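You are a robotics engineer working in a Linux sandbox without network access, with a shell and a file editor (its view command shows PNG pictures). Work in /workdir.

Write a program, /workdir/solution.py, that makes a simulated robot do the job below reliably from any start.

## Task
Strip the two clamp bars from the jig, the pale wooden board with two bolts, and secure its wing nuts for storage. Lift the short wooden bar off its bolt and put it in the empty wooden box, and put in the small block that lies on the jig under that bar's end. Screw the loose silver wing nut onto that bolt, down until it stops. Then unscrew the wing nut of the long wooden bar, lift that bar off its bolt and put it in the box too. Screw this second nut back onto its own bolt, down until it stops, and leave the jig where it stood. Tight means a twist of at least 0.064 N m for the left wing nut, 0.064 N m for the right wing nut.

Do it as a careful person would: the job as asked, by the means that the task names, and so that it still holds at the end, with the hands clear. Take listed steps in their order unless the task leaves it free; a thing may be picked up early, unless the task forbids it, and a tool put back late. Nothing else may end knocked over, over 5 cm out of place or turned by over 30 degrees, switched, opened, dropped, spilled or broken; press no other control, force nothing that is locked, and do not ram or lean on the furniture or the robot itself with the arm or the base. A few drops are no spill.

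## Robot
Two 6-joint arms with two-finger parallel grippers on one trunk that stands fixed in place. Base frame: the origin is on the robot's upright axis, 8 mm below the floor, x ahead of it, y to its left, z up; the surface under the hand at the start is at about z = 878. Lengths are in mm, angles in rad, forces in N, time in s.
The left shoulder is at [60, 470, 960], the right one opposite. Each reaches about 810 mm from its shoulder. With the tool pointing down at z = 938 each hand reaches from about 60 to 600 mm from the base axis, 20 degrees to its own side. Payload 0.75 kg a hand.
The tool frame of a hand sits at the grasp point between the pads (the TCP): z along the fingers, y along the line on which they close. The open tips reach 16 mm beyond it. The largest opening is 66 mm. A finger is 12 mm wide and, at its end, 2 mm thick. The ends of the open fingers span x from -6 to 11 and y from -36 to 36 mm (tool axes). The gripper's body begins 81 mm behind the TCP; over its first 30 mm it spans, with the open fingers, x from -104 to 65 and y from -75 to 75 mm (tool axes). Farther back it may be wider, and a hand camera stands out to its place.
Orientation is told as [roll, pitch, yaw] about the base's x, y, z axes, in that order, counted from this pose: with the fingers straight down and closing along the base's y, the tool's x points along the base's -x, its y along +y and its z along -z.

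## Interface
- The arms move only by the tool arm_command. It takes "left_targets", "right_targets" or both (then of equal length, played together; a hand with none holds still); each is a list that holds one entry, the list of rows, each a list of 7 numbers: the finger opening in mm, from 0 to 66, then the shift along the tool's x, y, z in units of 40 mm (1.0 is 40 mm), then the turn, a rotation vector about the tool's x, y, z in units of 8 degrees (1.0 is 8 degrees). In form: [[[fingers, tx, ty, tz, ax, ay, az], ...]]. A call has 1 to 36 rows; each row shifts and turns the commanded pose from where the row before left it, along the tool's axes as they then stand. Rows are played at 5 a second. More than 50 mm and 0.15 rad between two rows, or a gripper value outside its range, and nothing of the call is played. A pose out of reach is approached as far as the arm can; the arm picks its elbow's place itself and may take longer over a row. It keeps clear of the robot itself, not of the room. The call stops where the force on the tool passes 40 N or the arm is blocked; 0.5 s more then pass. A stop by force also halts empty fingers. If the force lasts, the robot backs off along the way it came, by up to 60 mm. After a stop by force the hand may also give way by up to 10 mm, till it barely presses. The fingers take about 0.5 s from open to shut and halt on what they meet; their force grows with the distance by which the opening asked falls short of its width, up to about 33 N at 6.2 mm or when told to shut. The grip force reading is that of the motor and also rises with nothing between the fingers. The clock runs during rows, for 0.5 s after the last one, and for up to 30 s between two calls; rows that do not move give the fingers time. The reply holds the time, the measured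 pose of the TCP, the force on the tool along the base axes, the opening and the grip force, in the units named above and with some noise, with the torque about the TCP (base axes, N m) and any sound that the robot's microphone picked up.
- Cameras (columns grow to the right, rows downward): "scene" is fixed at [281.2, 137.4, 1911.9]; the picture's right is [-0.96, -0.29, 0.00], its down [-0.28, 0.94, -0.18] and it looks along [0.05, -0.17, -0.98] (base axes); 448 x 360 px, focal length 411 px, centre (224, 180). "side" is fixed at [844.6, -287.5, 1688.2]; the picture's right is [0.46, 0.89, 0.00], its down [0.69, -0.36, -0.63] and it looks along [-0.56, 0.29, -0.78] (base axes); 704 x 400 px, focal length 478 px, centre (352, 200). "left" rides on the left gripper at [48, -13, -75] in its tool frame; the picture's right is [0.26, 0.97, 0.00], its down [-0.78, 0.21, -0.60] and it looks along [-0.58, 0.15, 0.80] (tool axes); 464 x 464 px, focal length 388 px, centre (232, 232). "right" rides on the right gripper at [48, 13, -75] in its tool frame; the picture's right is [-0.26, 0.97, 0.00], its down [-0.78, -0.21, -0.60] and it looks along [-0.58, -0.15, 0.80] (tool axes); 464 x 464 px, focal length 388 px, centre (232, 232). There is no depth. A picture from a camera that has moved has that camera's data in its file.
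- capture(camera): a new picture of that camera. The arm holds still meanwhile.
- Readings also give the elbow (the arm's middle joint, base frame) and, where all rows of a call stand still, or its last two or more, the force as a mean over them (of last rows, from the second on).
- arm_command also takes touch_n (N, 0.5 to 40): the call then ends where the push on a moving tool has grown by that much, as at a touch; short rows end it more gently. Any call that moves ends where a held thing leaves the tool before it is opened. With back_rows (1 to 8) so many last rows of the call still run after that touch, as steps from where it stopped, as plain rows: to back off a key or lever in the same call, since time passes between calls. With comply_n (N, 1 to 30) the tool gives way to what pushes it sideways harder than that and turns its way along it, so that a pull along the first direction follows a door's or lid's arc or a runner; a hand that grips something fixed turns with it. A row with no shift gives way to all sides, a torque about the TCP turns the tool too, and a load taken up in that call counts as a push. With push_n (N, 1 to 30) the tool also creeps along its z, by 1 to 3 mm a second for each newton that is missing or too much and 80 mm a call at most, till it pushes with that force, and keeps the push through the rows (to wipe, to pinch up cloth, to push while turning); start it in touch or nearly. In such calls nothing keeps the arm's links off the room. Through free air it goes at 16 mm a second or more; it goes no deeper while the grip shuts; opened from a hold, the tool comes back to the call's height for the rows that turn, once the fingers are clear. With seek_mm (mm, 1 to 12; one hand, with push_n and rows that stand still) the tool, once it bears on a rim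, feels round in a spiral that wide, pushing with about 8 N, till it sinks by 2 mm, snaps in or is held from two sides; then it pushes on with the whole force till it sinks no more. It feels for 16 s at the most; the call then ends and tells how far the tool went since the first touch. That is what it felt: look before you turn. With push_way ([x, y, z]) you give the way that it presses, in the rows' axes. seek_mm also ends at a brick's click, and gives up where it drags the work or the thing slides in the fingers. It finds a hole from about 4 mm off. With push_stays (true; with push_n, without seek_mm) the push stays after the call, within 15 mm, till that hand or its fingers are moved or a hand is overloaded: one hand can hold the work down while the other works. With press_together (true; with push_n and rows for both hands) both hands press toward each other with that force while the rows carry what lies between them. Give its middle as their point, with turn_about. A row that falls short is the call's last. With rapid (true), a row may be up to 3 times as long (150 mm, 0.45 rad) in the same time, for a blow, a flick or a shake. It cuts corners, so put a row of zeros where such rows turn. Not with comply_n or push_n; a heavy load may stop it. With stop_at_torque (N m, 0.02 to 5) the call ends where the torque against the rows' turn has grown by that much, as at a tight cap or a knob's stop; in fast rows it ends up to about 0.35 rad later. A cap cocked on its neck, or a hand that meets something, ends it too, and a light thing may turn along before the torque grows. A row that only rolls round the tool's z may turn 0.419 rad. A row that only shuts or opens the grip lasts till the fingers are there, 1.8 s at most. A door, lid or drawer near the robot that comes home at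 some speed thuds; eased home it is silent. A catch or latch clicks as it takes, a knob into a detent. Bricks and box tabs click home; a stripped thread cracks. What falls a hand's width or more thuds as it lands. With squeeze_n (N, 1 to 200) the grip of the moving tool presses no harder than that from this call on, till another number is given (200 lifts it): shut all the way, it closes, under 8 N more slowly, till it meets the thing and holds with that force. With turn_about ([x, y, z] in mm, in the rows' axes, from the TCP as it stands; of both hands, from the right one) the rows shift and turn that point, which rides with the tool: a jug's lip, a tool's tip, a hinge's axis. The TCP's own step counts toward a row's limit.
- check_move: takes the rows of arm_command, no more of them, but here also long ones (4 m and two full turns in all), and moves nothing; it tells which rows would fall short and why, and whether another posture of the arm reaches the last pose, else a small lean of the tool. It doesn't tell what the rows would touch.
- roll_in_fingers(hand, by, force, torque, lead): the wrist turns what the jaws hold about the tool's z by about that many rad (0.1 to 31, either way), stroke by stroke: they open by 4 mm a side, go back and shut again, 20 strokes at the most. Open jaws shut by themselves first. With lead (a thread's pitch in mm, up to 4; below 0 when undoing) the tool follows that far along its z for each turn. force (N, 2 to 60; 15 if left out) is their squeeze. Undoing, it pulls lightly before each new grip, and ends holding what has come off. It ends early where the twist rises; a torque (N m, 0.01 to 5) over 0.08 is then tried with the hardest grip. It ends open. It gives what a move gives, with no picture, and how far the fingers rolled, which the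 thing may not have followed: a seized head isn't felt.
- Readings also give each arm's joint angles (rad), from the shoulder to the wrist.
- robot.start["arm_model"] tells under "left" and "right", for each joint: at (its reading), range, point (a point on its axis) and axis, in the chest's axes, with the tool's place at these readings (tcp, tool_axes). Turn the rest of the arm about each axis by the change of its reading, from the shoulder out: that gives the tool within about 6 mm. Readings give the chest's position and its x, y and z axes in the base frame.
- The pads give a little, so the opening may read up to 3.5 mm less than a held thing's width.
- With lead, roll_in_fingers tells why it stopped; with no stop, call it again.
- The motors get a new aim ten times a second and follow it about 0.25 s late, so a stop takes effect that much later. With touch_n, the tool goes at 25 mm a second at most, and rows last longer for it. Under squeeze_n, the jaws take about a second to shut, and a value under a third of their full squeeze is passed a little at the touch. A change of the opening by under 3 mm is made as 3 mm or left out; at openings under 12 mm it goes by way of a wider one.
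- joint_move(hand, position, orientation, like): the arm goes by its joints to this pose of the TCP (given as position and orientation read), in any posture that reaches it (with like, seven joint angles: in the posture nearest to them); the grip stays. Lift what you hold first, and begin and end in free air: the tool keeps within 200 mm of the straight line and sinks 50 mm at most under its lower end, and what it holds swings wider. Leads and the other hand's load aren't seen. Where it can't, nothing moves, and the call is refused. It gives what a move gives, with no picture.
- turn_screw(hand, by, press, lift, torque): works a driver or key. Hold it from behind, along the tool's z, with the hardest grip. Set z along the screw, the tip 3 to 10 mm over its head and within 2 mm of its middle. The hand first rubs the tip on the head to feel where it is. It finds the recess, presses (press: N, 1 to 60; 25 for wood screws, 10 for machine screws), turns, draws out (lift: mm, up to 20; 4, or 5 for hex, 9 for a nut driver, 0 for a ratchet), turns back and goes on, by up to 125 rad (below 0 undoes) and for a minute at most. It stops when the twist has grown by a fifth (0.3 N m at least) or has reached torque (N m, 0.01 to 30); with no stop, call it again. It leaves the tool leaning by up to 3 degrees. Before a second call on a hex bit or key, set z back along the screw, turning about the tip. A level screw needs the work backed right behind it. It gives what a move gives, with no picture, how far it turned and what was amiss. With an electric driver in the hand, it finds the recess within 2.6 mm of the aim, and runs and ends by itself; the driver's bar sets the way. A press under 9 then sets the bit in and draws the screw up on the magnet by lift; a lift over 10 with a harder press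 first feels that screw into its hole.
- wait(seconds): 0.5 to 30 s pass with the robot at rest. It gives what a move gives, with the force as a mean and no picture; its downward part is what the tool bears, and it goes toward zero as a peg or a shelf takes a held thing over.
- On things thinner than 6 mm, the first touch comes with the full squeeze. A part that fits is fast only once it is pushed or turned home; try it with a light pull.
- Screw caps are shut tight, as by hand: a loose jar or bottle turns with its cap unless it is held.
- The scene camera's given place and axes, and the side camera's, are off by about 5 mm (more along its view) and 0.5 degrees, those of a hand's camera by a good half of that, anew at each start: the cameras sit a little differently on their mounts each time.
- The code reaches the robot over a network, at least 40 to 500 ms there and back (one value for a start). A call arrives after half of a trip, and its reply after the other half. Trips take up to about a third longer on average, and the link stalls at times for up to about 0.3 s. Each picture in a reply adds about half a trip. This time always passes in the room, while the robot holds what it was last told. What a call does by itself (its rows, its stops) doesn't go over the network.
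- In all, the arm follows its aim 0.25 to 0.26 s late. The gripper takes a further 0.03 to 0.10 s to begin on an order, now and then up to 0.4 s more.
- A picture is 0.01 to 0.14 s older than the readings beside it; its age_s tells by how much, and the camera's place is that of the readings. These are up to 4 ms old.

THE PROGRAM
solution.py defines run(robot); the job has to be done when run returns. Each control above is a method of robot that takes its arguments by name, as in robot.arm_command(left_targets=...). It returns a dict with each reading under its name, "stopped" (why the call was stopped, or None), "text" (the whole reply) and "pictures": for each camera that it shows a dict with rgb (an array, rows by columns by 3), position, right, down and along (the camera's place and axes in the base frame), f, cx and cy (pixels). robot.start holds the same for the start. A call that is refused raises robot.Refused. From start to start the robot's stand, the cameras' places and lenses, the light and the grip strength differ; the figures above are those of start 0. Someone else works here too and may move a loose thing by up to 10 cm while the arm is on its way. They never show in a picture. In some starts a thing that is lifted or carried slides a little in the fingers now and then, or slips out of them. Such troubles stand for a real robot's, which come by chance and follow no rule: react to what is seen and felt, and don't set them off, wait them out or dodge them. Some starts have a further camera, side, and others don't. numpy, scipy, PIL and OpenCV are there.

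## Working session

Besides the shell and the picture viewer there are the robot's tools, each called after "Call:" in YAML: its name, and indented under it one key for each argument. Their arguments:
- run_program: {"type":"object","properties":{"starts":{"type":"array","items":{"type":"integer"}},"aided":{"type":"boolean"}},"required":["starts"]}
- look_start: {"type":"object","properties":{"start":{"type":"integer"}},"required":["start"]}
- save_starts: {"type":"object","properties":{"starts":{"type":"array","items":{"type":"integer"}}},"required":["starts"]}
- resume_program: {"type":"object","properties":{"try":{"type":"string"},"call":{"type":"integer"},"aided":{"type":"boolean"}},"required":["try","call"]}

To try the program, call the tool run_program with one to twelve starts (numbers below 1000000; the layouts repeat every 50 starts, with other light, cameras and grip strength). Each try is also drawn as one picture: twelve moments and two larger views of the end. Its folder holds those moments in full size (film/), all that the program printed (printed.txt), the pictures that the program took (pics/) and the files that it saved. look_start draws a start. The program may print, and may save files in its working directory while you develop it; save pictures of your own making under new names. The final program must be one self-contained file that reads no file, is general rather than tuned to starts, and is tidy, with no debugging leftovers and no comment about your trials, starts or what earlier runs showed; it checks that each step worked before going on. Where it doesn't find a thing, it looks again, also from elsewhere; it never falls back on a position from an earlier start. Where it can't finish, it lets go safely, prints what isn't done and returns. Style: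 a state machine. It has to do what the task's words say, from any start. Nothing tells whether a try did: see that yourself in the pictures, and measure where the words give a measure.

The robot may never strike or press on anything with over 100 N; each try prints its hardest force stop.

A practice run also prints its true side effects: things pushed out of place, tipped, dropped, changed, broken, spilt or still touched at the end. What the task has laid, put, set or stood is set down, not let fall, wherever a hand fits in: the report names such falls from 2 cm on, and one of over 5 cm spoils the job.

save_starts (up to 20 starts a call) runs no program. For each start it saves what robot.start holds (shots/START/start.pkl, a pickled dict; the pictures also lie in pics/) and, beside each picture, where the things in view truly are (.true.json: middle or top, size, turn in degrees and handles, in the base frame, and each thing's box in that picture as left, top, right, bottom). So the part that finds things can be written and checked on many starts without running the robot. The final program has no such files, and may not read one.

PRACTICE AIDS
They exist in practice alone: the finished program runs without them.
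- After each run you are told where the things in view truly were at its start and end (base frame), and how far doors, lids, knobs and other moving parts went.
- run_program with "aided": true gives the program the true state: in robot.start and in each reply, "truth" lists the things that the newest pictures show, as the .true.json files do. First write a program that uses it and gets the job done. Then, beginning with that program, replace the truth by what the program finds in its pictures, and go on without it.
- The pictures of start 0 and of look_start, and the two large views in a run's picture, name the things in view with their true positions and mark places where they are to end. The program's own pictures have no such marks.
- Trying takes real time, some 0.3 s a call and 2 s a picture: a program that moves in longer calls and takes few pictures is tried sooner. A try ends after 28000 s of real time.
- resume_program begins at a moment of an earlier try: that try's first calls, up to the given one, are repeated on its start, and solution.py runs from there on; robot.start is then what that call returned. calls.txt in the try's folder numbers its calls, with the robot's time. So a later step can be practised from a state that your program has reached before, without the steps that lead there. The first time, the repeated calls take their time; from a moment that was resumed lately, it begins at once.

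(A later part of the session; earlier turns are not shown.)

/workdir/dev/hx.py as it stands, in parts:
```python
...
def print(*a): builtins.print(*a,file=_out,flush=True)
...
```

```bash
cd /workdir; cat src/g_nuts.py src/h_job.py
```

```text
# ---------------------------------------------------------------- turning the nuts

LEAD = PITCH / (2 * np.pi)  # mm for each rad
SPIN = 2.75                 # how far the tool is turned each way at the most
WOUND = ROLL_LIMIT - np.pi / 2      # the spin near which a stroke begins
CLEAR_OF_WINGS = 50.0       # the opening for turning back
HOLDS_TIPS = 22.0           # the least opening with both wing tips between the fingers
DEEP, SHALLOW = 15.0, 24.0  # how far beyond the TCP a nut's underside should lie; deeper in, the fingers are hollow
PRESS, HARD_PRESS = 4.0, 7.0    # how far the aim is put below a gripped nut, to keep the jig from turning
TIGHT, TWIST_NOISE = 0.064, 0.07    # N m


def bolt_stretch(arm, jig, side):
    """How far an arm must stretch to turn a nut at the top of a bolt."""
    return arm.stretch(arm.upright(apply(jig, BOLTS[side] + UP * (THREAD_TOP + 20)), axis=jig[:3, 2]))


def work_place(bench, arms, side):
    """The arm that works a bolt, and where the jig must stand for it: at home, unless that is out of reach."""
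    plans = [(np.hypot(x, y) + 15 * bool(x or y) + 4 * max(bolt_stretch(arm, jig, side) - EASY_REACH - 3, 0), arm, jig)
             for x in np.arange(0, -50, -7.0) for y in np.arange(-20, 91, 10.0) for arm in arms
             for jig in [pose(bench.table[:3, :2] @ (x, y)) @ bench.home]]
    return min(plans, key=lambda plan: plan[0] + bolt_stretch(plan[1], plan[2], side) / 100)[1:]


class Turner:
    """Works one nut along one bolt, holding it by the tips of its wings."""

    def __init__(self, porter, side):
        self.porter, self.bench, self.side = porter, porter.bench, side
        self.nut = self.bench.nuts[side]
        self.arm, self.jig_place = work_place(self.bench, porter.arms, side)
        self.sink = 1.5         # how far below its aim the hand tends to come to rest
        self.climb = 0.0        # how far the nut has gone up the thread, by the count of its turns

    @property
    def height(self):
        return self.bench.height(self.nut)

    def station(self, height, spin, offset=np.zeros(3)):
        """The tool's pose along the bolt, with the point at this offset from the TCP at a height on its axis."""
        seat = self.bench.bolt(self.side, height)
        tool = self.arm.upright(seat[:3, 3], spin, seat[:3, 2]) @ pose(-offset)
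        return self.arm.leaned(tool, apply(tool, UP * 12), FULL_REACH)

    def picture(self):
        """A picture from the working hand, with the helping one masked."""
        helper, hand = self.porter.helper, np.vstack([hand_points(0), hand_points(0) - UP * 60])
        return self.arm.look().without([apply(helper.tool, hand)] if helper else [])

    def look(self, doubt=1.0):
        for _ in range(2):
            if self.bench.see_nut_on_bolt(self.picture(), self.nut, doubt, bool(self.porter.helper)):
                return
            doubt = max(doubt, 3.0)
        raise Missing(self.nut, f"the {self.nut.name} is not where it should be on its bolt")

    def see_bolt(self):
        self.porter.check_load()
        picture = self.picture()
        if not self.bench.see_jig(picture, self.side, 9.0, steady=True):
            raise Setback(f"the {self.side} bolt is not where it should be")
        return picture

    def approach(self):
        """Brings the open fingers down round the bolt, to just above the nut."""
        self.porter.use(self.arm)
        self.porter.travel(self.station(BOLT_HEIGHT + 35, 0.0))
        self.arm.grip(CLEAR_OF_WINGS)
        self.porter.brace(self.side)
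        self.porter.go(self.station(self.height + 42, 0.0), pace=15.0)
        self.look(2.0)

    @property
    def base(self):
        """Where the nut's underside lies in the tool's frame."""
        return apply(inverse(self.arm.tool), self.nut.pose[:3, 3])

    def centre(self, depth, least=DEEP, most=SHALLOW):
        """Brings the tool's axis onto the nut's, and the nut to a depth in the hand unless it is within limits."""
        arm, base = self.arm, self.base
        slant = np.linalg.norm((arm.tool - self.station(self.height + base[2], arm.spin))[:3, 2])
        if not least < base[2] < most or np.hypot(*base[:2]) > 6 or slant > 0.03:
            above = self.station(self.height + depth + self.sink + 9, arm.spin)
            arm.move(above, CLEAR_OF_WINGS, pace=15.0)
            arm.settle(above, 2.5, 5.0, 2)
            arm.lower(self.station(self.height + depth + self.sink, arm.spin))
            self.sink = np.clip(self.sink + (depth - self.base[2]) / 2, -2.0, 8.0)
        elif np.hypot(*apply(inverse(arm.tool), self.nut.middle)[:2]) > 2.0:
            arm.trim(self.nut.middle, base[2] - 8)

    def grasp(self, way):
        """Turns the open fingers back to the wings' tips, and shuts them. Tells whether they hold the tips."""
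        arm = self.arm
        tips = arm.spin + heading(inverse(arm.tool) @ self.nut.pose) + np.pi / 2
        angle = wrap(tips + way * WOUND, np.pi) - way * WOUND - arm.spin
        if abs(angle) > 0.08:
            arm.send(arm.roll_rows(angle, CLEAR_OF_WINGS))
        if not DEEP - 2.5 < self.base[2] < SHALLOW + 1 or np.hypot(*self.base[:2]) > 5:
            return False
        arm.grip(0)
        if arm.opening < HOLDS_TIPS:
            arm.grip(CLEAR_OF_WINGS)
            return False
        return True

    def let_go(self, way, start, press):
        """Opens after a turn that began at this spin, and winds back for the next."""
        arm, angle = self.arm, self.arm.spin - start
        self.climb -= angle * LEAD
        self.nut.pose = self.nut.pose @ flat_pose(0, 0, -angle * LEAD, -angle)
        arm.send([arm.dip_row(0 if arm.reply["stopped"] else -press, CLEAR_OF_WINGS)]
                 + (arm.roll_rows(-way * np.pi, CLEAR_OF_WINGS) if way * arm.spin > np.pi - ROLL_LIMIT else []))

    def stroke(self, way, press=PRESS, rate=0.41, most=np.pi):
        """Turns the nut by up to half a turn: down for way 1, up for way -1. Tells whether that went smoothly."""
        arm = self.arm
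        if not self.grasp(way):
            return False
        start = arm.spin
        angle = way * min(most, np.pi if way * start < SPIN - np.pi else np.pi / 2 - way * start)
        stopped = (arm.send([arm.dip_row(press, 0)])
                   or arm.send(arm.roll_rows(angle, 0, angle * LEAD, rate)))
        smooth = not stopped and arm.opening > HOLDS_TIPS
        self.let_go(way, start, press)
        return smooth

    def run_to(self, goal, way):
        """Spins the nut along the free part of the thread, until it has passed a height.

        Its height is told by the count of its turns, and by what all pictures say of where it began.
        """
        origins = [self.height - self.climb]
        while way * (np.median(origins) + self.climb - goal) > 0:
            self.centre(20 - way)
            if self.stroke(way) and way * (np.median(origins) + self.climb - goal) > 0:
                self.stroke(way)
            self.look()
            origins.append(self.height - self.climb)
            if abs(wrap(heading(self.bench.jig) - heading(self.jig_place))) > 0.35:
                raise Setback("the jig has turned with the nut")
            if way * (np.median(origins[-3:]) - np.median(origins)) > 3 or len(origins) > 60:
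                raise Setback(f"the {self.nut.name} does not follow the thread")

    def feel(self, opening):
        """Turns the hand a short step clockwise, and tells the twist against it."""
        self.arm.send(self.arm.roll_rows(0.25, opening))
        return -self.arm.twist

    def tighten(self):
        """Turns the nut on in short steps, until it is felt to be tight and is seen at the thread's end."""
        arm, twists, tight = self.arm, [], False
        idle = np.mean([self.feel(CLEAR_OF_WINGS) for _ in range(10)])
        for _ in range(12):
            self.centre(19, DEEP, 22)
            if self.grasp(1):
                start = arm.spin
                arm.send([arm.dip_row(PRESS, 0)])
                while not tight and arm.opening > HOLDS_TIPS and arm.spin < min(start + 2.9, SPIN - 0.2):
                    twists.append(self.feel(0) - idle)
                    tight = any(np.mean(twists[-count:]) > TIGHT + TWIST_NOISE / np.sqrt(count)
                                for count in range(9, len(twists) + 1))
                arm.grip(CLEAR_OF_WINGS)
                self.let_go(1, start, PRESS)
            self.look()
            if tight and self.height < THREAD_END + 0.2:
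                return
            if tight:
                twists, tight = [], False
        raise Setback(f"the {self.nut.name} does not come to a stop")

    def loosen(self):
        """Breaks the nut free, slowly and while pressing the jig down."""
        for _ in range(2):
            self.centre(19, DEEP, 22)
            self.stroke(-1, HARD_PRESS, 0.1, 0.7)
            self.look()

    def tug(self, target):
        """Moves the gripped nut a little, and takes a picture."""
        arm = self.arm
        for _ in range(2):
            if np.linalg.norm((arm.tool - target)[:3, 3]) > 5:
                arm.move(arm.leaned(target, reach=FULL_REACH), pace=5.0)
        self.nut.pose = arm.tool @ self.nut.held
        return self.picture()

    def leaves_bolt(self):
        """Lifts the gripped nut and moves it aside. Tells whether the bolt is seen to stay behind."""
        arm, bench = self.arm, self.bench
        picture = self.tug(arm.tool)
        if not bench.see_jig(picture, self.side, 9.0, steady=bool(self.porter.helper)):
            bench.see_jig(picture, self.side, 36.0, steady=True)
        top = bench.bolt(self.side, BOLT_HEIGHT)
        picture = self.tug(pose(top[:3, 2] * 17) @ arm.tool)
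        jig, lifted = bench.fit_jig(picture, self.side, raised(top, 4)), arm.tool
        rise = max((jig.pose - top)[2, 3], 0) if jig.support > 0.45 else 0.0
        if rise > 5 or self.height - rise < THREAD_TOP + 6:
            return False
        top = fit_shank(picture, top, 3.0, 0.01, bench.screens()).pose
        picture = self.tug(lifted @ pose((-9, -12 * arm.mirror, -2)))
        stayed = fit_shank(picture, top, 1.0, 0.005, bench.screens()).merit
        followed = fit_shank(picture, self.nut.pose, 1.0, 0.1, bench.screens()).merit
        if stayed > max(followed + 0.06, 0.2):
            return True
        arm.move(lifted, pace=5.0)
        return False

    def comes_off(self):
        """Tries the gripped nut with a light pull. Keeps it in the hand if it is free, and else lets go of it."""
        arm, nut, down = self.arm, self.nut, self.arm.tool
        if self.leaves_bolt():
            self.porter.load, nut.bolt = nut, None
            self.porter.check_load()
            return True
        arm.lower(down, 2.0)
        nut.pose, nut.bolt = self.bench.bolt(self.side, THREAD_TOP - 1), self.side
        self.porter.load = nut.held = None
        arm.send([[CLEAR_OF_WINGS] + [0] * 6] + arm.roll_rows(-np.sign(arm.spin) * np.pi, CLEAR_OF_WINGS))
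        return False

    def take_off(self):
        """Turns the nut out of the last of the thread, and lifts it away."""
        arm, nut = self.arm, self.nut
        for _ in range(8):
            self.centre(20, 17, 23)
            if self.grasp(-1):
                nut.held = inverse(arm.tool) @ nut.pose
                arm.send(arm.roll_rows(-SPIN - arm.spin, 0))
                if self.comes_off():
                    return
            self.look()
        raise Setback(f"the {nut.name} does not come off")

    def line_up(self):
        """Brings the held nut onto the bolt's axis, just above its top."""
        arm, nut = self.arm, self.nut
        above = self.station(THREAD_TOP + 15, -SPIN, nut.held[:3, 3])
        arm.move(above, pace=10.0)
        arm.settle(above, 2.0, 4.0, 3)
        for _ in range(2):
            seen = self.bench.see_held(self.see_bolt(), nut, arm.tool)
            if not seen or np.hypot(*nut.held[:2, 2]) > 0.1 or (abs(nut.held[:2, 3]) > (3, 1)).any():
                raise Setback(f"the {nut.name} sits askew in the hand")
            arm.lower(self.station(THREAD_TOP + 6, -SPIN, nut.held[:3, 3]), 0.5)

    def put_on(self):
        """Fetches the loose nut, sets it on the bolt and starts it on the thread."""
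        arm, nut, porter = self.arm, self.nut, self.porter
        porter.take(nut, lambda hand, grip: 0.0 if hand is arm and grip.lean == 0 else NEVER)
        porter.travel(self.station(THREAD_TOP + 20, -SPIN, nut.held[:3, 3]))
        porter.brace(self.side)
        for _ in range(3):
            self.line_up()
            arm.lower(self.station(THREAD_TOP - 1, -SPIN, nut.held[:3, 3]), 5.0)
            if arm.opening < HOLDS_TIPS:
                raise Setback(f"the {nut.name} has twisted in the hand")
            arm.send([arm.dip_row(2, 0)] + arm.roll_rows(SPIN - arm.spin, 0, 1.2, 0.3))
            if not self.comes_off():
                return self.look()
        raise Setback(f"the {nut.name} does not take the thread")

# ---------------------------------------------------------------- the job

TABLE_HEIGHT = 872.0        # roughly; the pictures tell it better
TRIES = 10


class State(Enum):
    SURVEY = "find the jig, the bars and the box"
    STOW_SHORT_BAR = "put the short bar in the box"
    STOW_BLOCK = "put the block in the box"
    SCREW_RIGHT_NUT = "screw the loose nut down"
    FREE_LEFT_NUT = "unscrew the long bar's nut"
    STOW_LONG_BAR = "put the long bar in the box"
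    SCREW_LEFT_NUT = "screw the second nut back down"
    RESTORE_JIG = "leave the jig where it stood"
    DONE = "done"

    @property
    def following(self):
        return list(State)[list(State).index(self) + 1]


class Job:
    """The state machine. A state's action returns once its step is seen to have worked, or raises a Setback."""

    def __init__(self, robot):
        self.robot = robot
        self.bench = bench = Bench()
        self.porter = Porter(robot, bench)
        self.cameras = cycle(name for name in ("scene", "side", "left") if name in robot.start["pictures"])
        self.actions = {
            State.SURVEY: self.survey,
            State.STOW_SHORT_BAR: lambda: self.stow(bench.short_bar),
            State.STOW_BLOCK: lambda: self.stow(bench.block),
            State.SCREW_RIGHT_NUT: lambda: self.screw_down("right"),
            State.FREE_LEFT_NUT: lambda: self.unscrew("left"),
            State.STOW_LONG_BAR: lambda: self.stow(bench.long_bar),
            State.SCREW_LEFT_NUT: lambda: self.screw_down("left"),
            State.RESTORE_JIG: self.restore_jig,
        }

    def run(self):
        state, setbacks = State.SURVEY, Counter()
        while state is not State.DONE and setbacks[state] < TRIES:
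            if self.attempt(self.actions[state], state.value):
                state = state.following
            else:
                setbacks[state] += 1
        while not self.attempt(lambda: self.porter.use(None), "clear the hands") and self.porter.load:
            self.porter.let_down()
        while state is not State.DONE:
            print("not done:", state.value)
            state = state.following

    def attempt(self, action, purpose):
        """Sets down whatever a hand still holds, and then acts. Tells whether that worked."""
        try:
            if self.porter.load:
                self.porter.set_aside()
            action()
        except (Setback, self.robot.Refused, np.linalg.LinAlgError) as trouble:
            print(f"setback while trying to {purpose}: {trouble}")
            if isinstance(trouble, Missing):
                trouble.thing.missing = True
            return False
        return True

    def survey(self):
        bench, porter = self.bench, self.porter
        for arm in porter.arms:
            arm.move(arm.parked)
        picture = porter.overview(next(self.cameras))
        jig = bench.find_board(picture, TABLE_HEIGHT)
        if jig is None:
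            raise Setback("the jig is not to be seen")
        bench.table = flat_pose(*jig[:2, 3], jig[2, 3] - BOARD_ON_TABLE[2, 3], heading(jig))
        bench.home = bench.jig = jig = bench.on_table(jig)
        boxes = bench.find_box(picture)
        for arm in porter.arms[::-1]:
            porter.use(arm)
            arm.forget_errors()
            for point, distance, slant in ((0, 0, 0), 420, 0.0), ((-10, -80, 0), 270, 0.3):
                picture = porter.view(apply(jig, point), distance, heading(jig) - arm.mirror * slant)
                if not (arm.calibrate_mount(picture) and arm.calibrate_joints(picture, JIG_SHAPE, jig)):
                    raise Setback(f"the {arm.side} hand does not see the jig")
            if arm.side == "right" and not any(self.see_box(box) for box in boxes):
                raise Setback("the box is not to be seen")
        if not all(bench.see_on_bolt(picture, bar) for bar in (bench.long_bar, bench.short_bar)):
            raise Setback("the bars are not to be seen on their bolts")
        bench.box_from_above = bench.box
        for fit in bench.box_near(porter.overview(), bench.box, 20)[:1]:
            bench.box_from_above = fit.pose
        ends = apply(bench.short_bar.pose, [(-30, 0, 0), (30, 0, 0)])
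        bench.block.pose = bench.resting(bench.block, ends[[np.argmax(ends[:, 2] - bench.ground(ends))]], 0.0)[0]
        bench.nuts["left"].bolt, bench.nuts["left"].pose = "left", bench.bolt("left", THREAD_END)
        bench.block.missing = bench.nuts["right"].missing = True

    def see_box(self, guess):
        picture = self.porter.view_box(guess)
        return self.bench.see_box(picture, guess, 25) or self.bench.see_box(picture, guess, 110)

    def check_jig(self, side):
        bench, porter = self.bench, self.porter
        point = bench.bolt(side)[:3, 3]
        porter.use(porter.nearest_arm(point))
        for distance, reach in (270, 24), (400, 60), (430, 111):
            if bench.see_jig(porter.view(point, distance, heading(bench.jig) - porter.arm.mirror * 0.3), side, reach):
                return
        porter.use(None)
        jig = bench.find_board(porter.overview(), bench.table[2, 3])
        if jig is not None:
            bench.place_jig(bench.on_table(jig))
        raise Setback("the jig is not where it was")

    def locate(self, thing):
        """Looks for a thing that is missing, first on its bolt if it may be there."""
        bench, porter = self.bench, self.porter
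        if thing.missing and thing.home_bolt and (thing.is_nut or thing.bolt or thing.pose is None):
            point = bench.bolt(thing.home_bolt, THREAD_END)[:3, 3]
            picture = porter.view(point, NEAR_VIEW + thing.size[0] / 2)
            thing.missing = not (bench.see_jig(picture, thing.home_bolt, 9.0) and bench.see_on_bolt(picture, thing))
        if thing.missing:
            thing.bolt = None
            porter.find(thing, bench.bolt("right")[:3, 3] if thing.pose is None else thing.middle)
            thing.missing = False

    def bring_jig(self, goal, side, shift, angle):
        """Sees to it that a bolt stands where it does with the jig at a pose, and that the jig is turned so."""
        bench = self.bench
        for attempt in range(7):
            self.check_jig(side)
            miss = step_between(bench.bolt(side), goal @ pose(BOLTS[side]))
            leeway = 1.0 if attempt < 4 else 2.0
            if abs(miss[5]) > angle * leeway and abs(miss[5]) * 150 > np.hypot(*miss[:2]):
                self.porter.swing_jig(np.clip(miss[5], -0.25, 0.25))
            elif np.hypot(*miss[:2]) > shift * leeway:
                self.porter.drag_jig(side, miss[:3])
            else:
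                return
        raise Setback("the jig does not stay where it is slid")

    def set_up(self, side):
        """Has the jig stand where a hand can work this bolt."""
        self.bench.box_moved(self.porter.overview())
        turner = Turner(self.porter, side)
        far = bolt_stretch(turner.arm, self.bench.jig, side) > EASY_REACH + 10
        self.bring_jig(turner.jig_place, side, 6.0 if far else 20.0, 0.25)
        return turner

    def stow(self, thing):
        self.set_up(thing.home_bolt or "right")
        self.locate(thing)
        if not self.bench.in_box(thing):
            self.porter.stow(thing)

    def screw_down(self, side):
        turner, nut = self.set_up(side), self.bench.nuts[side]
        self.locate(nut)
        if nut.toppled:
            self.porter.stand_up(nut)
        if nut.bolt:
            turner.approach()
        else:
            turner.put_on()
        turner.run_to(THREAD_END + 2, 1)
        turner.tighten()

    def unscrew(self, side):
        turner, nut = self.set_up(side), self.bench.nuts[side]
        self.locate(nut)
        if nut.bolt:
            turner.approach()
            turner.loosen()
            turner.run_to(THREAD_TOP - 1, -1)
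            turner.take_off()
            self.porter.set_aside()

    def restore_jig(self):
        self.bring_jig(self.bench.home, "left", 7.0, 0.05)


def run(robot):
    Job(robot).run()
```

```bash
cd /workdir; cat > dev/an55.py <<'E'
import re,glob,sys,collections
S=collections.defaultdict(lambda:collections.Counter())
for run in sys.argv[1:]:
  for f in sorted(glob.glob(f'runs/{run}_start*/out.txt')):
    v=None
    for l in open(f):
        if l.startswith('CYCLE'):
            v=tuple(l.split()[2:]); S[v]['cycles']+=1
        elif v and l.startswith('setback'):
            S[v][l.strip().split('to ',1)[1]]+=1; print(f[5:18],v,l.strip())
        elif v and 'picked right wing' in l: S[v]['picks']+=1
        elif v and l.startswith('GOT'): S[v]['got'+l.split()[3]]+=1
for v in S:
    print(v)
    for k,n in S[v].items(): print('   ',n,k)
E
python dev/an55.py 055
```

```text
055_start607/ ('1.5', 'False') setback while trying to on: the right wing nut sits askew in the hand
055_start607/ ('1.5', 'False') setback while trying to on: the right wing nut sits askew in the hand
055_start607/ ('0.0', 'False') setback while trying to on: the right wing nut sits askew in the hand
055_start607/ ('1.5', 'True') setback while trying to on: the right wing nut sits askew in the hand
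055_start607/ ('1.5', 'True') setback while trying to on: the right wing nut sits askew in the hand
055_start615/ ('1.5', 'True') setback while trying to on: the right wing nut sits askew in the hand
055_start615/ ('0.0', 'True') setback while trying to on: the right wing nut sits askew in the hand
055_start615/ ('0.0', 'True') setback while trying to on: the right wing nut sits askew in the hand
055_start615/ ('0.0', 'True') setback while trying to on: the fingers did not close on the right wing nut
055_start615/ ('0.0', 'False') setback while trying to on: the right wing nut sits askew in the hand
055_start615/ ('0.0', 'True') setback while trying to on: the right wing nut sits askew in the hand
055_start623/ ('0.0', 'False') setback while trying to on: the right wing nut sits askew in the hand
055_start623/ ('0.0', 'True') setback while trying to on: the right wing nut slipped out of the hand
055_start635/ ('1.5', 'False') setback while trying to on: the right wing nut sits askew in the hand
055_start635/ ('1.5', 'False') setback while trying to on: the right wing nut sits askew in the hand
055_start635/ ('1.5', 'False') setback while trying to on: the right wing nut sits askew in the hand
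055_start635/ ('1.5', 'False') setback while trying to on: the right wing nut sits askew in the hand
055_start635/ ('0.0', 'False') setback while trying to on: the right wing nut slipped out of the hand
055_start635/ ('0.0', 'False') setback while trying to on: the right wing nut is not where it should be on its bolt
055_start635/ ('0.0', 'False') setback while trying to on: the right wing nut had to be tipped off its wing first
055_start635/ ('0.0', 'False') setback while trying to on: the right wing nut is no longer where it was
055_start651/ ('1.5', 'True') setback while trying to on: the right wing nut sits askew in the hand
055_start651/ ('0.0', 'True') setback while trying to on: the right wing nut sits askew in the hand
055_start651/ ('0.0', 'False') setback while trying to on: the right wing nut sits askew in the hand
055_start651/ ('1.5', 'False') setback while trying to on: the right wing nut sits askew in the hand
055_start651/ ('0.0', 'False') setback while trying to on: the right wing nut sits askew in the hand
055_start814/ ('0.0', 'True') setback while trying to on: the right wing nut slipped out of the hand
055_start814/ ('0.0', 'True') setback while trying to on: the right wing nut had to be tipped off its wing first
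055_start814/ ('0.0', 'True') setback while trying to on: the right wing nut sits askew in the hand
055_start814/ ('0.0', 'True') setback while trying to on: the right wing nut sits askew in the hand
055_start814/ ('1.5', 'True') setback while trying to on: the right wing nut sits askew in the hand
055_start925/ ('1.5', 'False') setback while trying to on: the right wing nut sits askew in the hand
055_start925/ ('1.5', 'False') setback while trying to on: the right wing nut sits askew in the hand
('1.5', 'False')
    16 cycles
    26 picks
    9 on: the right wing nut sits askew in the hand
    2 got3
    11 got1
    2 got2
    1 got4
('0.0', 'False')
    16 cycles
    21 picks
    5 on: the right wing nut sits askew in the hand
    5 got2
    10 got1
    1 on: the right wing nut slipped out of the hand
    1 on: the right wing nut is not where it should be on its bolt
    1 on: the right wing nut had to be tipped off its wing first
    1 on: the right wing nut is no longer where it was
('1.5', 'True')
    15 cycles
    20 picks
    11 got1
    5 on: the right wing nut sits askew in the hand
    1 got3
    3 got2
('0.0', 'True')
    15 cycles
    27 picks
    9 got1
    6 on: the right wing nut sits askew in the hand
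    1 on: the fingers did not close on the right wing nut
    2 got4
    4 got2
    2 on: the right wing nut slipped out of the hand
    1 on: the right wing nut had to be tipped off its wing first
```

```bash
cd /workdir && cat src/[a-z]_*.py > solution.py && python -c "import solution" && wc solution.py && grep -n "truth\|open(\|print(" solution.py; ls runs/054_start910 | head; cmp runs/054_start910/solution.py solution.py
```

```text
  2128  12507 106842 solution.py
1997:            print("not done:", state.value)
2007:            print(f"setback while trying to {purpose}: {trouble}")
calls.txt
film
film.png
pics
printed.txt
solution.py
```

Call:
run_program:
  starts: [929,931,932,934,936,937,939,940,941,942,943,944]

```text
start 929: the program ran to its end; ended at 2087 s after 1159 calls; force stops 0; side effects: none; picture: runs/056_start929/film.png
truly, at the start (base frame, mm): short hold-down bar middle [369.0, 16.0, 895.0], turned -33.0 degrees; kit box top [403.0, -181.0, 866.0], turned -92.0 degrees; heel block middle [383.0, -10.0, 884.0], turned -61.0 degrees; small parts jig middle [389.0, 149.0, 895.0], turned -92.0 degrees; long hold-down bar middle [380.0, 117.0, 883.0], turned -38.0 degrees; left wing nut middle [382.0, 115.0, 911.0], turned -92.0 degrees; right wing nut middle [276.0, -78.0, 869.0], turned -92.0 degrees; kit box middle [403.0, -181.0, 891.0], turned -92.0 degrees; pine offcut middle [545.0, -255.0, 868.0], turned -127.0 degrees; pine offcut middle [550.0, -300.0, 868.0], turned -10.0 degrees; pine offcut middle [540.0, -345.0, 868.0], turned -135.0 degrees
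truly, at the end (base frame, mm): short hold-down bar middle [427.0, -224.0, 872.0], turned -93.0 degrees; kit box top [401.0, -182.0, 866.0], turned -91.0 degrees; heel block middle [434.0, -139.0, 873.0], turned -91.0 degrees; small parts jig middle [391.0, 151.0, 895.0], turned -93.0 degrees; long hold-down bar middle [382.0, -167.0, 872.0], turned -91.0 degrees; kit box middle [401.0, -182.0, 891.0], turned -91.0 degrees; left wing nut middle [383.0, 116.0, 911.0], turned 26.0 degrees; pine offcut middle [540.0, -345.0, 868.0], turned -135.0 degrees; pine offcut middle [550.0, -300.0, 868.0], turned -10.0 degrees; pine offcut middle [545.0, -255.0, 868.0], turned -127.0 degrees; sanding block middle [544.0, -525.0, 876.0], turned -84.0 degrees; right wing nut middle [366.0, 19.0, 910.0], turned 106.0 degrees
truly, parts that move: top table drawer slides from 0 (shut) to 380 (open) mm: 61.9 at the start, 61.9 to 61.9 on the way, 61.9 at the end

start 931: the program ran to its end; ended at 1912 s after 1159 calls; force stops 0; side effects: none; picture: runs/056_start931/film.png
truly, at the start (base frame, mm): short hold-down bar middle [373.0, 62.0, 903.0], turned -28.0 degrees; kit box top [423.0, -132.0, 874.0], turned -87.0 degrees; heel block middle [389.0, 37.0, 892.0], turned -57.0 degrees; small parts jig middle [382.0, 197.0, 903.0], turned -87.0 degrees; long hold-down bar middle [376.0, 164.0, 890.0], turned -33.0 degrees; left wing nut middle [378.0, 162.0, 919.0], turned -87.0 degrees; right wing nut middle [288.0, -39.0, 877.0], turned -87.0 degrees; kit box middle [423.0, -132.0, 899.0], turned -87.0 degrees; pine offcut middle [570.0, -194.0, 876.0], turned -122.0 degrees; pine offcut middle [579.0, -242.0, 878.0], turned -6.0 degrees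; pine offcut middle [570.0, -282.0, 878.0], turned -130.0 degrees
truly, at the end (base frame, mm): short hold-down bar middle [454.0, -176.0, 880.0], turned -88.0 degrees; kit box top [423.0, -130.0, 874.0], turned -87.0 degrees; heel block middle [452.0, -75.0, 881.0], turned -87.0 degrees; small parts jig middle [387.0, 199.0, 903.0], turned -87.0 degrees; long hold-down bar middle [401.0, -119.0, 880.0], turned -95.0 degrees; left wing nut middle [382.0, 164.0, 919.0], turned 2.0 degrees; kit box middle [423.0, -130.0, 899.0], turned -87.0 degrees; right wing nut middle [374.0, 66.0, 918.0], turned 132.0 degrees; pine offcut middle [570.0, -282.0, 878.0], turned -130.0 degrees; pine offcut middle [579.0, -242.0, 878.0], turned -6.0 degrees; sanding block middle [591.0, -463.0, 884.0], turned -79.0 degrees; pine offcut middle [570.0, -194.0, 876.0], turned -122.0 degrees
setback while trying to screw the second nut back down: the left wing nut sits askew in the hand

start 932: the program ran to its end; ended at 1812 s after 1149 calls; force stops 0; side effects: none; picture: runs/056_start932/film.png
truly, at the start (base frame, mm): short hold-down bar middle [369.0, 1.0, 897.0], turned -35.0 degrees; kit box top [395.0, -198.0, 867.0], turned -94.0 degrees; heel block middle [381.0, -26.0, 886.0], turned -63.0 degrees; small parts jig middle [393.0, 133.0, 897.0], turned -94.0 degrees; long hold-down bar middle [383.0, 102.0, 884.0], turned -40.0 degrees; left wing nut middle [385.0, 99.0, 913.0], turned -94.0 degrees; right wing nut middle [272.0, -90.0, 871.0], turned -94.0 degrees; kit box middle [395.0, -198.0, 892.0], turned -94.0 degrees; pine offcut middle [534.0, -276.0, 870.0], turned -129.0 degrees; pine offcut middle [537.0, -325.0, 872.0],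 turned -12.0 degrees; pine offcut middle [526.0, -366.0, 870.0], turned -137.0 degrees
truly, at the end (base frame, mm): short hold-down bar middle [421.0, -237.0, 874.0], turned 87.0 degrees; kit box top [395.0, -197.0, 867.0], turned -94.0 degrees; heel block middle [430.0, -143.0, 875.0], turned -93.0 degrees; small parts jig middle [396.0, 128.0, 897.0], turned -95.0 degrees; long hold-down bar middle [378.0, -197.0, 874.0], turned -94.0 degrees; kit box middle [395.0, -197.0, 892.0], turned -94.0 degrees; pine offcut middle [526.0, -366.0, 870.0], turned -137.0 degrees; pine offcut middle [537.0, -325.0, 872.0], turned -12.0 degrees; left wing nut middle [387.0, 94.0, 913.0], turned 38.0 degrees; pine offcut middle [534.0, -276.0, 870.0], turned -129.0 degrees; sanding block middle [523.0, -546.0, 877.0], turned -86.0 degrees; right wing nut middle [365.0, -2.0, 912.0], turned -47.0 degrees
setback while trying to put the long bar in the box: the long bar slipped out of the hand
setback while trying to screw the second nut back down: the left wing nut sits askew in the hand

start 934: the program ran to its end; ended at 2229 s after 1193 calls; force stops 0; side effects: none; picture: runs/056_start934/film.png
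truly, at the start (base frame, mm): short hold-down bar middle [377.0, 41.0, 910.0], turned -28.0 degrees; kit box top [428.0, -152.0, 881.0], turned -86.0 degrees; heel block middle [392.0, 17.0, 900.0], turned -56.0 degrees; small parts jig middle [384.0, 176.0, 911.0], turned -86.0 degrees; long hold-down bar middle [378.0, 143.0, 898.0], turned -33.0 degrees; left wing nut middle [380.0, 141.0, 927.0], turned -86.0 degrees; right wing nut middle [292.0, -60.0, 884.0], turned -86.0 degrees; kit box middle [428.0, -152.0, 906.0], turned -86.0 degrees; pine offcut middle [576.0, -213.0, 884.0], turned -121.0 degrees; pine offcut middle [585.0, -261.0, 886.0], turned -5.0 degrees; pine offcut middle [579.0, -303.0, 884.0], turned -130.0 degrees
truly, at the end (base frame, mm): short hold-down bar middle [460.0, -191.0, 887.0], turned -87.0 degrees; kit box top [428.0, -152.0, 881.0], turned -86.0 degrees; heel block middle [452.0, -93.0, 889.0], turned -86.0 degrees; small parts jig middle [386.0, 177.0, 911.0], turned -86.0 degrees; long hold-down bar middle [407.0, -160.0, 887.0], turned 94.0 degrees; left wing nut middle [383.0, 142.0, 927.0], turned 20.0 degrees; kit box middle [428.0, -152.0, 906.0], turned -86.0 degrees; pine offcut middle [579.0, -303.0, 884.0], turned -130.0 degrees; pine offcut middle [585.0, -261.0, 886.0], turned -5.0 degrees; right wing nut middle [376.0, 43.0, 926.0], turned 153.0 degrees; pine offcut middle [576.0, -213.0, 884.0], turned -121.0 degrees; sanding block middle [599.0, -482.0, 891.0], turned -78.0 degrees

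start 936: the program ran to its end; ended at 2273 s after 1282 calls; force stops 0; side effects: none; picture: runs/056_start936/film.png
truly, at the start (base frame, mm): short hold-down bar middle [415.0, 19.0, 894.0], turned -36.0 degrees; kit box top [439.0, -180.0, 865.0], turned -94.0 degrees; heel block middle [427.0, -8.0, 883.0], turned -64.0 degrees; small parts jig middle [441.0, 151.0, 895.0], turned -94.0 degrees; long hold-down bar middle [431.0, 120.0, 882.0], turned -41.0 degrees; right wing nut middle [317.0, -70.0, 868.0], turned -94.0 degrees; left wing nut middle [432.0, 117.0, 911.0], turned -94.0 degrees; kit box middle [439.0, -180.0, 890.0], turned -94.0 degrees; pine offcut middle [577.0, -260.0, 867.0], turned -129.0 degrees; pine offcut middle [579.0, -309.0, 870.0], turned -13.0 degrees
truly, at the end (base frame, mm): short hold-down bar middle [450.0, -218.0, 871.0], turned -91.0 degrees; kit box top [431.0, -180.0, 865.0], turned -95.0 degrees; heel block middle [458.0, -119.0, 872.0], turned -88.0 degrees; small parts jig middle [439.0, 153.0, 895.0], turned -95.0 degrees; long hold-down bar middle [403.0, -178.0, 871.0], turned -85.0 degrees; kit box middle [431.0, -180.0, 890.0], turned -95.0 degrees; left wing nut middle [430.0, 119.0, 910.0], turned -21.0 degrees; pine offcut middle [568.0, -350.0, 867.0], turned -138.0 degrees; pine offcut middle [579.0, -309.0, 870.0], turned -13.0 degrees; pine offcut middle [577.0, -260.0, 867.0], turned -129.0 degrees; sanding block middle [563.0, -530.0, 875.0], turned -86.0 degrees; right wing nut middle [409.0, 23.0, 909.0], turned 114.0 degrees
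truly, parts that move: mitre gauge head turns from 0 (shut) to 60 (open) degrees: -0 at the start, -0 to -0 on the way, -0 at the end
setback while trying to put the short bar in the box: the short bar slipped out of the hand
setback while trying to screw the second nut back down: the left wing nut is not where it should be on its bolt

start 937: the program ran to its end; ended at 1930 s after 1320 calls; force stops 0; side effects: none; picture: runs/056_start937/film.png
truly, at the start (base frame, mm): short hold-down bar middle [363.0, -8.0, 911.0], turned -33.0 degrees; kit box top [397.0, -205.0, 882.0], turned -91.0 degrees; heel block middle [376.0, -34.0, 901.0], turned -61.0 degrees; small parts jig middle [382.0, 126.0, 912.0], turned -91.0 degrees; long hold-down bar middle [373.0, 94.0, 899.0], turned -38.0 degrees; right wing nut middle [269.0, -102.0, 885.0], turned -91.0 degrees; left wing nut middle [375.0, 91.0, 928.0], turned -91.0 degrees; kit box middle [397.0, -205.0, 907.0], turned -91.0 degrees; pine offcut middle [539.0, -278.0, 885.0], turned -126.0 degrees; pine offcut middle [540.0, -323.0, 890.0], turned -100.0 degrees; pine offcut middle [538.0, -365.0, 892.0], turned 135.0 degrees
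truly, at the end (base frame, mm): short hold-down bar middle [423.0, -250.0, 888.0], turned -87.0 degrees; kit box top [397.0, -205.0, 882.0], turned -91.0 degrees; heel block middle [428.0, -162.0, 890.0], turned -91.0 degrees; small parts jig middle [381.0, 126.0, 912.0], turned -91.0 degrees; long hold-down bar middle [378.0, -207.0, 888.0], turned -92.0 degrees; kit box middle [397.0, -205.0, 907.0], turned -91.0 degrees; pine offcut middle [538.0, -365.0, 892.0], turned 135.0 degrees; left wing nut middle [375.0, 91.0, 928.0], turned -12.0 degrees; pine offcut middle [540.0, -323.0, 890.0], turned -100.0 degrees; pine offcut middle [539.0, -278.0, 885.0], turned -126.0 degrees; sanding block middle [539.0, -548.0, 892.0], turned -83.0 degrees; right wing nut middle [360.0, -7.0, 927.0], turned -130.0 degrees
setback while trying to put the long bar in the box: the long bar is no longer where it was

start 939: the program ran to its end; ended at 2068 s after 1296 calls; force stops 0; side effects: none; picture: runs/056_start939/film.png
truly, at the start (base frame, mm): short hold-down bar middle [350.0, -7.0, 902.0], turned -33.0 degrees; kit box top [384.0, -204.0, 873.0], turned -91.0 degrees; heel block middle [364.0, -33.0, 891.0], turned -61.0 degrees; small parts jig middle [369.0, 126.0, 903.0], turned -91.0 degrees; long hold-down bar middle [361.0, 95.0, 890.0], turned -38.0 degrees; left wing nut middle [363.0, 92.0, 919.0], turned -91.0 degrees; right wing nut middle [257.0, -101.0, 876.0], turned -91.0 degrees; kit box middle [384.0, -204.0, 898.0], turned -91.0 degrees; pine offcut middle [529.0, -275.0, 879.0], turned 144.0 degrees; pine offcut middle [527.0, -322.0, 881.0], turned -100.0 degrees; pine offcut middle [521.0, -368.0, 875.0], turned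 -135.0 degrees
truly, at the end (base frame, mm): short hold-down bar middle [400.0, -243.0, 879.0], turned -91.0 degrees; kit box top [378.0, -203.0, 873.0], turned -90.0 degrees; heel block middle [406.0, -142.0, 880.0], turned -89.0 degrees; small parts jig middle [361.0, 125.0, 903.0], turned -89.0 degrees; long hold-down bar middle [357.0, -195.0, 879.0], turned 90.0 degrees; kit box middle [378.0, -203.0, 898.0], turned -90.0 degrees; pine offcut middle [521.0, -368.0, 875.0], turned -135.0 degrees; pine offcut middle [527.0, -322.0, 881.0], turned -100.0 degrees; left wing nut middle [356.0, 91.0, 918.0], turned 16.0 degrees; pine offcut middle [529.0, -275.0, 879.0], turned 144.0 degrees; sanding block middle [525.0, -548.0, 883.0], turned -83.0 degrees; right wing nut middle [344.0, -8.0, 917.0], turned -137.0 degrees
truly, parts that move: mitre gauge head turns from 0 (shut) to 60 (open) degrees: -0 at the start, -0 to -0 on the way, -0 at the end
setback while trying to screw the loose nut down: the right wing nut had to be tipped off its wing first
setback while trying to screw the second nut back down: the left wing nut sits askew in the hand

start 940: the program ran to its end; ended at 2153 s after 1335 calls; force stops 1, the hardest at 40 N; side effects: none; picture: runs/056_start940/film.png
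truly, at the start (base frame, mm): short hold-down bar middle [405.0, 50.0, 901.0], turned -29.0 degrees; kit box top [451.0, -145.0, 871.0], turned -88.0 degrees; heel block middle [420.0, 25.0, 890.0], turned -58.0 degrees; small parts jig middle [416.0, 184.0, 901.0], turned -88.0 degrees; long hold-down bar middle [409.0, 152.0, 888.0], turned -34.0 degrees; left wing nut middle [411.0, 150.0, 917.0], turned -88.0 degrees; right wing nut middle [317.0, -49.0, 875.0], turned -88.0 degrees; kit box middle [451.0, -145.0, 896.0], turned -88.0 degrees; pine offcut middle [597.0, -209.0, 874.0], turned -123.0 degrees; pine offcut middle [605.0, -254.0, 874.0], turned -7.0 degrees
truly, at the end (base frame, mm): short hold-down bar middle [481.0, -183.0, 878.0], turned -88.0 degrees; kit box top [450.0, -145.0, 871.0], turned -88.0 degrees; heel block middle [481.0, -83.0, 879.0], turned 93.0 degrees; small parts jig middle [409.0, 184.0, 901.0], turned -87.0 degrees; long hold-down bar middle [430.0, -140.0, 878.0], turned 93.0 degrees; left wing nut middle [405.0, 149.0, 917.0], turned -133.0 degrees; kit box middle [450.0, -145.0, 896.0], turned -88.0 degrees; right wing nut middle [397.0, 50.0, 916.0], turned -67.0 degrees; pine offcut middle [596.0, -297.0, 876.0], turned -131.0 degrees; pine offcut middle [605.0, -254.0, 874.0], turned -7.0 degrees; sanding block middle [613.0, -479.0, 881.0], turned -80.0 degrees; pine offcut middle [597.0, -209.0, 874.0], turned -123.0 degrees
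truly, parts that move: mitre gauge head turns from 0 (shut) to 60 (open) degrees: -0 at the start, -0 to -0 on the way, -0 at the end
setback while trying to put the short bar in the box: the right hand was stopped in row 2 (right hand): the force on the tool passed its limit at 40 N (the readings are from after the stop); the commanded pose is now the measured one
setback while trying to screw the second nut back down: the left wing nut sits askew in the hand
setback while trying to screw the second nut back down: the left wing nut sits askew in the hand

start 941: the program ran to its end; ended at 1926 s after 1156 calls; force stops 0; side effects: none; picture: runs/056_start941/film.png
truly, at the start (base frame, mm): short hold-down bar middle [369.0, 12.0, 910.0], turned -32.0 degrees; kit box top [405.0, -185.0, 881.0], turned -91.0 degrees; heel block middle [383.0, -14.0, 900.0], turned -61.0 degrees; small parts jig middle [387.0, 146.0, 911.0], turned -91.0 degrees; long hold-down bar middle [379.0, 114.0, 898.0], turned -37.0 degrees; left wing nut middle [381.0, 111.0, 927.0], turned -91.0 degrees; right wing nut middle [277.0, -83.0, 884.0], turned -91.0 degrees; kit box middle [405.0, -185.0, 906.0], turned -91.0 degrees; pine offcut middle [548.0, -257.0, 884.0], turned -126.0 degrees; pine offcut middle [553.0, -305.0, 886.0], turned -10.0 degrees; pine offcut middle [544.0, -347.0, 884.0], turned -134.0 degrees
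truly, at the end (base frame, mm): short hold-down bar middle [431.0, -224.0, 887.0], turned 89.0 degrees; kit box top [405.0, -185.0, 881.0], turned -91.0 degrees; heel block middle [436.0, -128.0, 889.0], turned -89.0 degrees; small parts jig middle [389.0, 145.0, 911.0], turned -94.0 degrees; long hold-down bar middle [385.0, -187.0, 887.0], turned -91.0 degrees; kit box middle [405.0, -185.0, 906.0], turned -91.0 degrees; left wing nut middle [381.0, 111.0, 927.0], turned 12.0 degrees; pine offcut middle [544.0, -347.0, 884.0], turned -134.0 degrees; pine offcut middle [553.0, -305.0, 886.0], turned -10.0 degrees; pine offcut middle [548.0, -257.0, 884.0], turned -126.0 degrees; sanding block middle [550.0, -527.0, 891.0], turned -83.0 degrees; right wing nut middle [361.0, 14.0, 926.0], turned 89.0 degrees

start 942: the program ran to its end; ended at 1717 s after 1108 calls; force stops 0; side effects: none; picture: runs/056_start942/film.png
truly, at the start (base frame, mm): short hold-down bar middle [390.0, 76.0, 904.0], turned -26.0 degrees; kit box top [447.0, -116.0, 875.0], turned -85.0 degrees; heel block middle [406.0, 52.0, 893.0], turned -54.0 degrees; small parts jig middle [393.0, 211.0, 905.0], turned -85.0 degrees; long hold-down bar middle [388.0, 178.0, 892.0], turned -31.0 degrees; right wing nut middle [308.0, -29.0, 878.0], turned -85.0 degrees; left wing nut middle [390.0, 175.0, 921.0], turned -85.0 degrees; kit box middle [447.0, -116.0, 900.0], turned -85.0 degrees; pine offcut middle [597.0, -172.0, 877.0], turned -120.0 degrees; pine offcut middle [607.0, -219.0, 880.0], turned -3.0 degrees; pine offcut middle [603.0, -262.0, 877.0], turned -128.0 degrees
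truly, at the end (base frame, mm): short hold-down bar middle [477.0, -157.0, 881.0], turned -85.0 degrees; kit box top [447.0, -116.0, 875.0], turned -85.0 degrees; heel block middle [474.0, -71.0, 882.0], turned -85.0 degrees; small parts jig middle [396.0, 209.0, 905.0], turned -84.0 degrees; long hold-down bar middle [430.0, -114.0, 881.0], turned 95.0 degrees; left wing nut middle [393.0, 174.0, 920.0], turned 17.0 degrees; right wing nut middle [389.0, 75.0, 919.0], turned 133.0 degrees; kit box middle [447.0, -116.0, 900.0], turned -85.0 degrees; pine offcut middle [603.0, -262.0, 877.0], turned -128.0 degrees; pine offcut middle [607.0, -219.0, 880.0], turned -3.0 degrees; pine offcut middle [597.0, -172.0, 877.0], turned -120.0 degrees
setback while trying to screw the loose nut down: no hand can get hold of the right wing nut

start 943: the program ran to its end; ended at 1700 s after 1143 calls; force stops 0; side effects: none; picture: runs/056_start943/film.png
truly, at the start (base frame, mm): short hold-down bar middle [376.0, 51.0, 912.0], turned -29.0 degrees; kit box top [423.0, -143.0, 883.0], turned -87.0 degrees; heel block middle [391.0, 26.0, 901.0], turned -57.0 degrees; small parts jig middle [385.0, 185.0, 912.0], turned -87.0 degrees; long hold-down bar middle [379.0, 153.0, 899.0], turned -34.0 degrees; left wing nut middle [381.0, 151.0, 928.0], turned -87.0 degrees; right wing nut middle [289.0, -49.0, 886.0], turned -87.0 degrees; kit box middle [423.0, -143.0, 908.0], turned -87.0 degrees; pine offcut middle [570.0, -207.0, 885.0], turned -122.0 degrees; pine offcut middle [575.0, -251.0, 891.0], turned -96.0 degrees; pine offcut middle [569.0, -294.0, 887.0], turned -131.0 degrees
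truly, at the end (base frame, mm): short hold-down bar middle [455.0, -184.0, 889.0], turned -87.0 degrees; kit box top [423.0, -143.0, 883.0], turned -88.0 degrees; heel block middle [454.0, -84.0, 890.0], turned -88.0 degrees; small parts jig middle [390.0, 188.0, 912.0], turned -85.0 degrees; long hold-down bar middle [406.0, -145.0, 889.0], turned -80.0 degrees; left wing nut middle [388.0, 153.0, 928.0], turned -165.0 degrees; kit box middle [423.0, -143.0, 908.0], turned -88.0 degrees; right wing nut middle [383.0, 54.0, 927.0], turned -45.0 degrees; pine offcut middle [569.0, -294.0, 887.0], turned -131.0 degrees; pine offcut middle [575.0, -251.0, 891.0], turned -96.0 degrees; sanding block middle [589.0, -476.0, 893.0], turned -79.0 degrees; pine offcut middle [570.0, -207.0, 885.0], turned -122.0 degrees

start 944: the program ran to its end; ended at 2140 s after 1269 calls; force stops 0; side effects: none; picture: runs/056_start944/film.png
truly, at the start (base frame, mm): short hold-down bar middle [390.0, 6.0, 901.0], turned -35.0 degrees; kit box top [418.0, -192.0, 872.0], turned -93.0 degrees; heel block middle [403.0, -21.0, 891.0], turned -63.0 degrees; small parts jig middle [414.0, 138.0, 902.0], turned -93.0 degrees; long hold-down bar middle [404.0, 107.0, 889.0], turned -40.0 degrees; right wing nut middle [294.0, -85.0, 875.0], turned -93.0 degrees; left wing nut middle [406.0, 104.0, 918.0], turned -93.0 degrees; kit box middle [418.0, -192.0, 897.0], turned -93.0 degrees; pine offcut middle [560.0, -268.0, 878.0], turned 142.0 degrees; pine offcut middle [561.0, -316.0, 874.0], turned -12.0 degrees; pine offcut middle [550.0, -360.0, 874.0], turned -137.0 degrees
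truly, at the end (base frame, mm): short hold-down bar middle [447.0, -157.0, 878.0], turned -94.0 degrees; kit box top [418.0, -192.0, 872.0], turned -94.0 degrees; heel block middle [451.0, -253.0, 879.0], turned -94.0 degrees; small parts jig middle [416.0, 141.0, 902.0], turned -94.0 degrees; long hold-down bar middle [400.0, -192.0, 878.0], turned -94.0 degrees; kit box middle [418.0, -192.0, 897.0], turned -94.0 degrees; left wing nut middle [408.0, 106.0, 918.0], turned 4.0 degrees; pine offcut middle [550.0, -360.0, 874.0], turned -137.0 degrees; pine offcut middle [561.0, -316.0, 874.0], turned -12.0 degrees; pine offcut middle [560.0, -268.0, 878.0], turned 142.0 degrees; sanding block middle [548.0, -540.0, 882.0], turned -85.0 degrees; right wing nut middle [388.0, 9.0, 917.0], turned 128.0 degrees
setback while trying to screw the loose nut down: the right wing nut sits askew in the hand
setback while trying to put the long bar in the box: the long bar is no longer where it was
```

View /workdir/runs/056_start940/film.png

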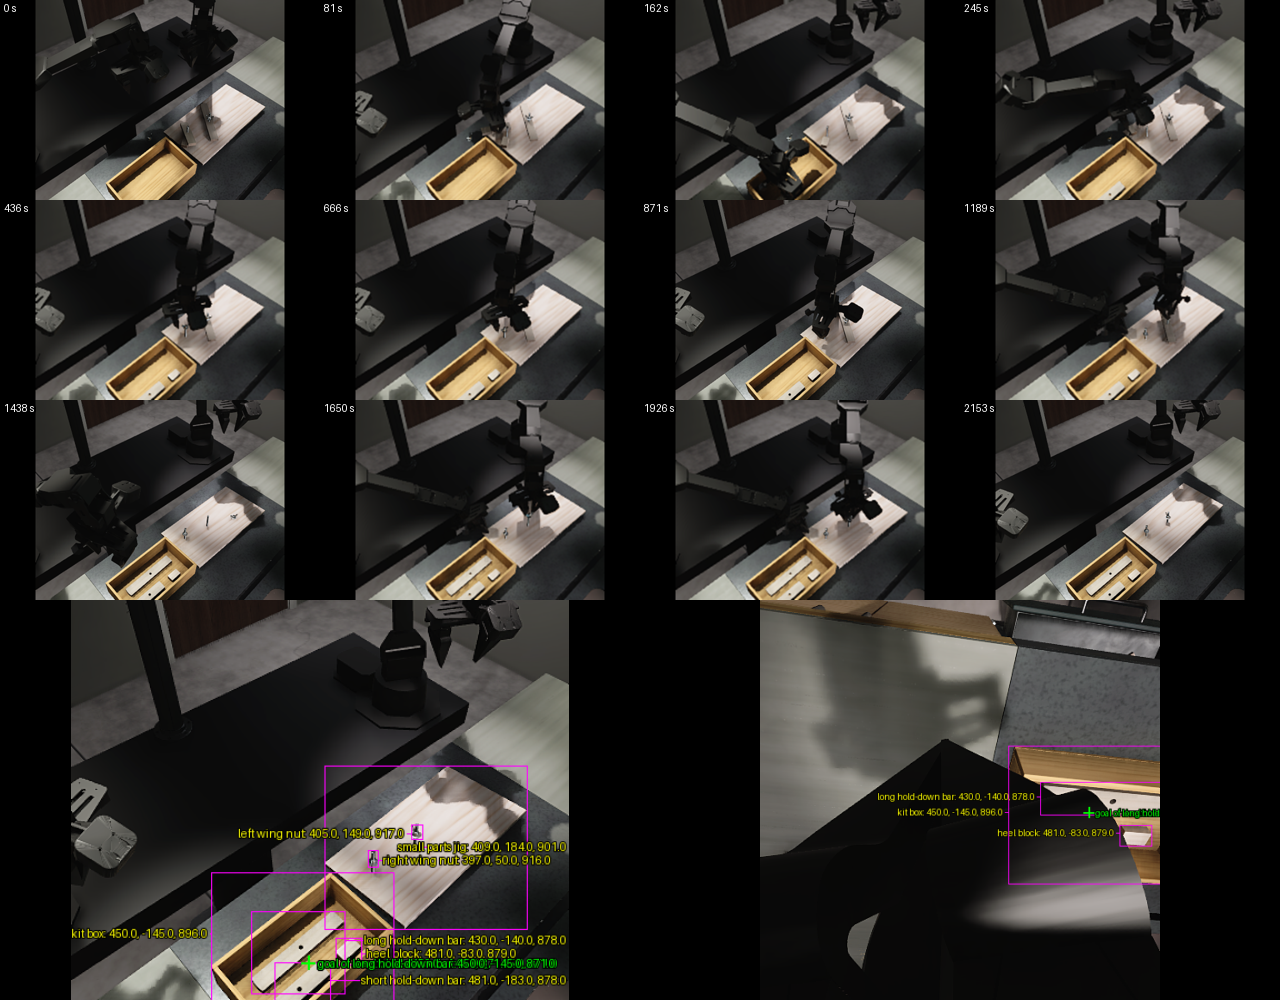

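```bash
cd /workdir; ls runs/056_start940/film; for d in runs/056_start*; do echo "$d: $(grep -c 'not done' $d/printed.txt) not done, $(grep -c setback $d/printed.txt) setbacks"; done; tail -5 runs/056_start940/calls.txt | cut -c1-300
```

```text
00_0s.png
01_81s.png
02_162s.png
03_245s.png
04_436s.png
05_666s.png
06_871s.png
07_1189s.png
08_1438s.png
09_1650s.png
10_1926s.png
11_2153s.png
runs/056_start929: 0 not done, 0 setbacks
runs/056_start931: 0 not done, 1 setbacks
runs/056_start932: 0 not done, 2 setbacks
runs/056_start934: 0 not done, 0 setbacks
runs/056_start936: 0 not done, 2 setbacks
runs/056_start937: 0 not done, 1 setbacks
runs/056_start939: 0 not done, 2 setbacks
runs/056_start940: 0 not done, 3 setbacks
runs/056_start941: 0 not done, 0 setbacks
runs/056_start942: 0 not done, 1 setbacks
runs/056_start943: 0 not done, 0 setbacks
runs/056_start944: 0 not done, 2 setbacks
1331 2146.4 s arm_command
1332 2147.8 s arm_command
1333 2149.2 s arm_command
1334 2149.4 s capture
1335 2152.5 s arm_command
```

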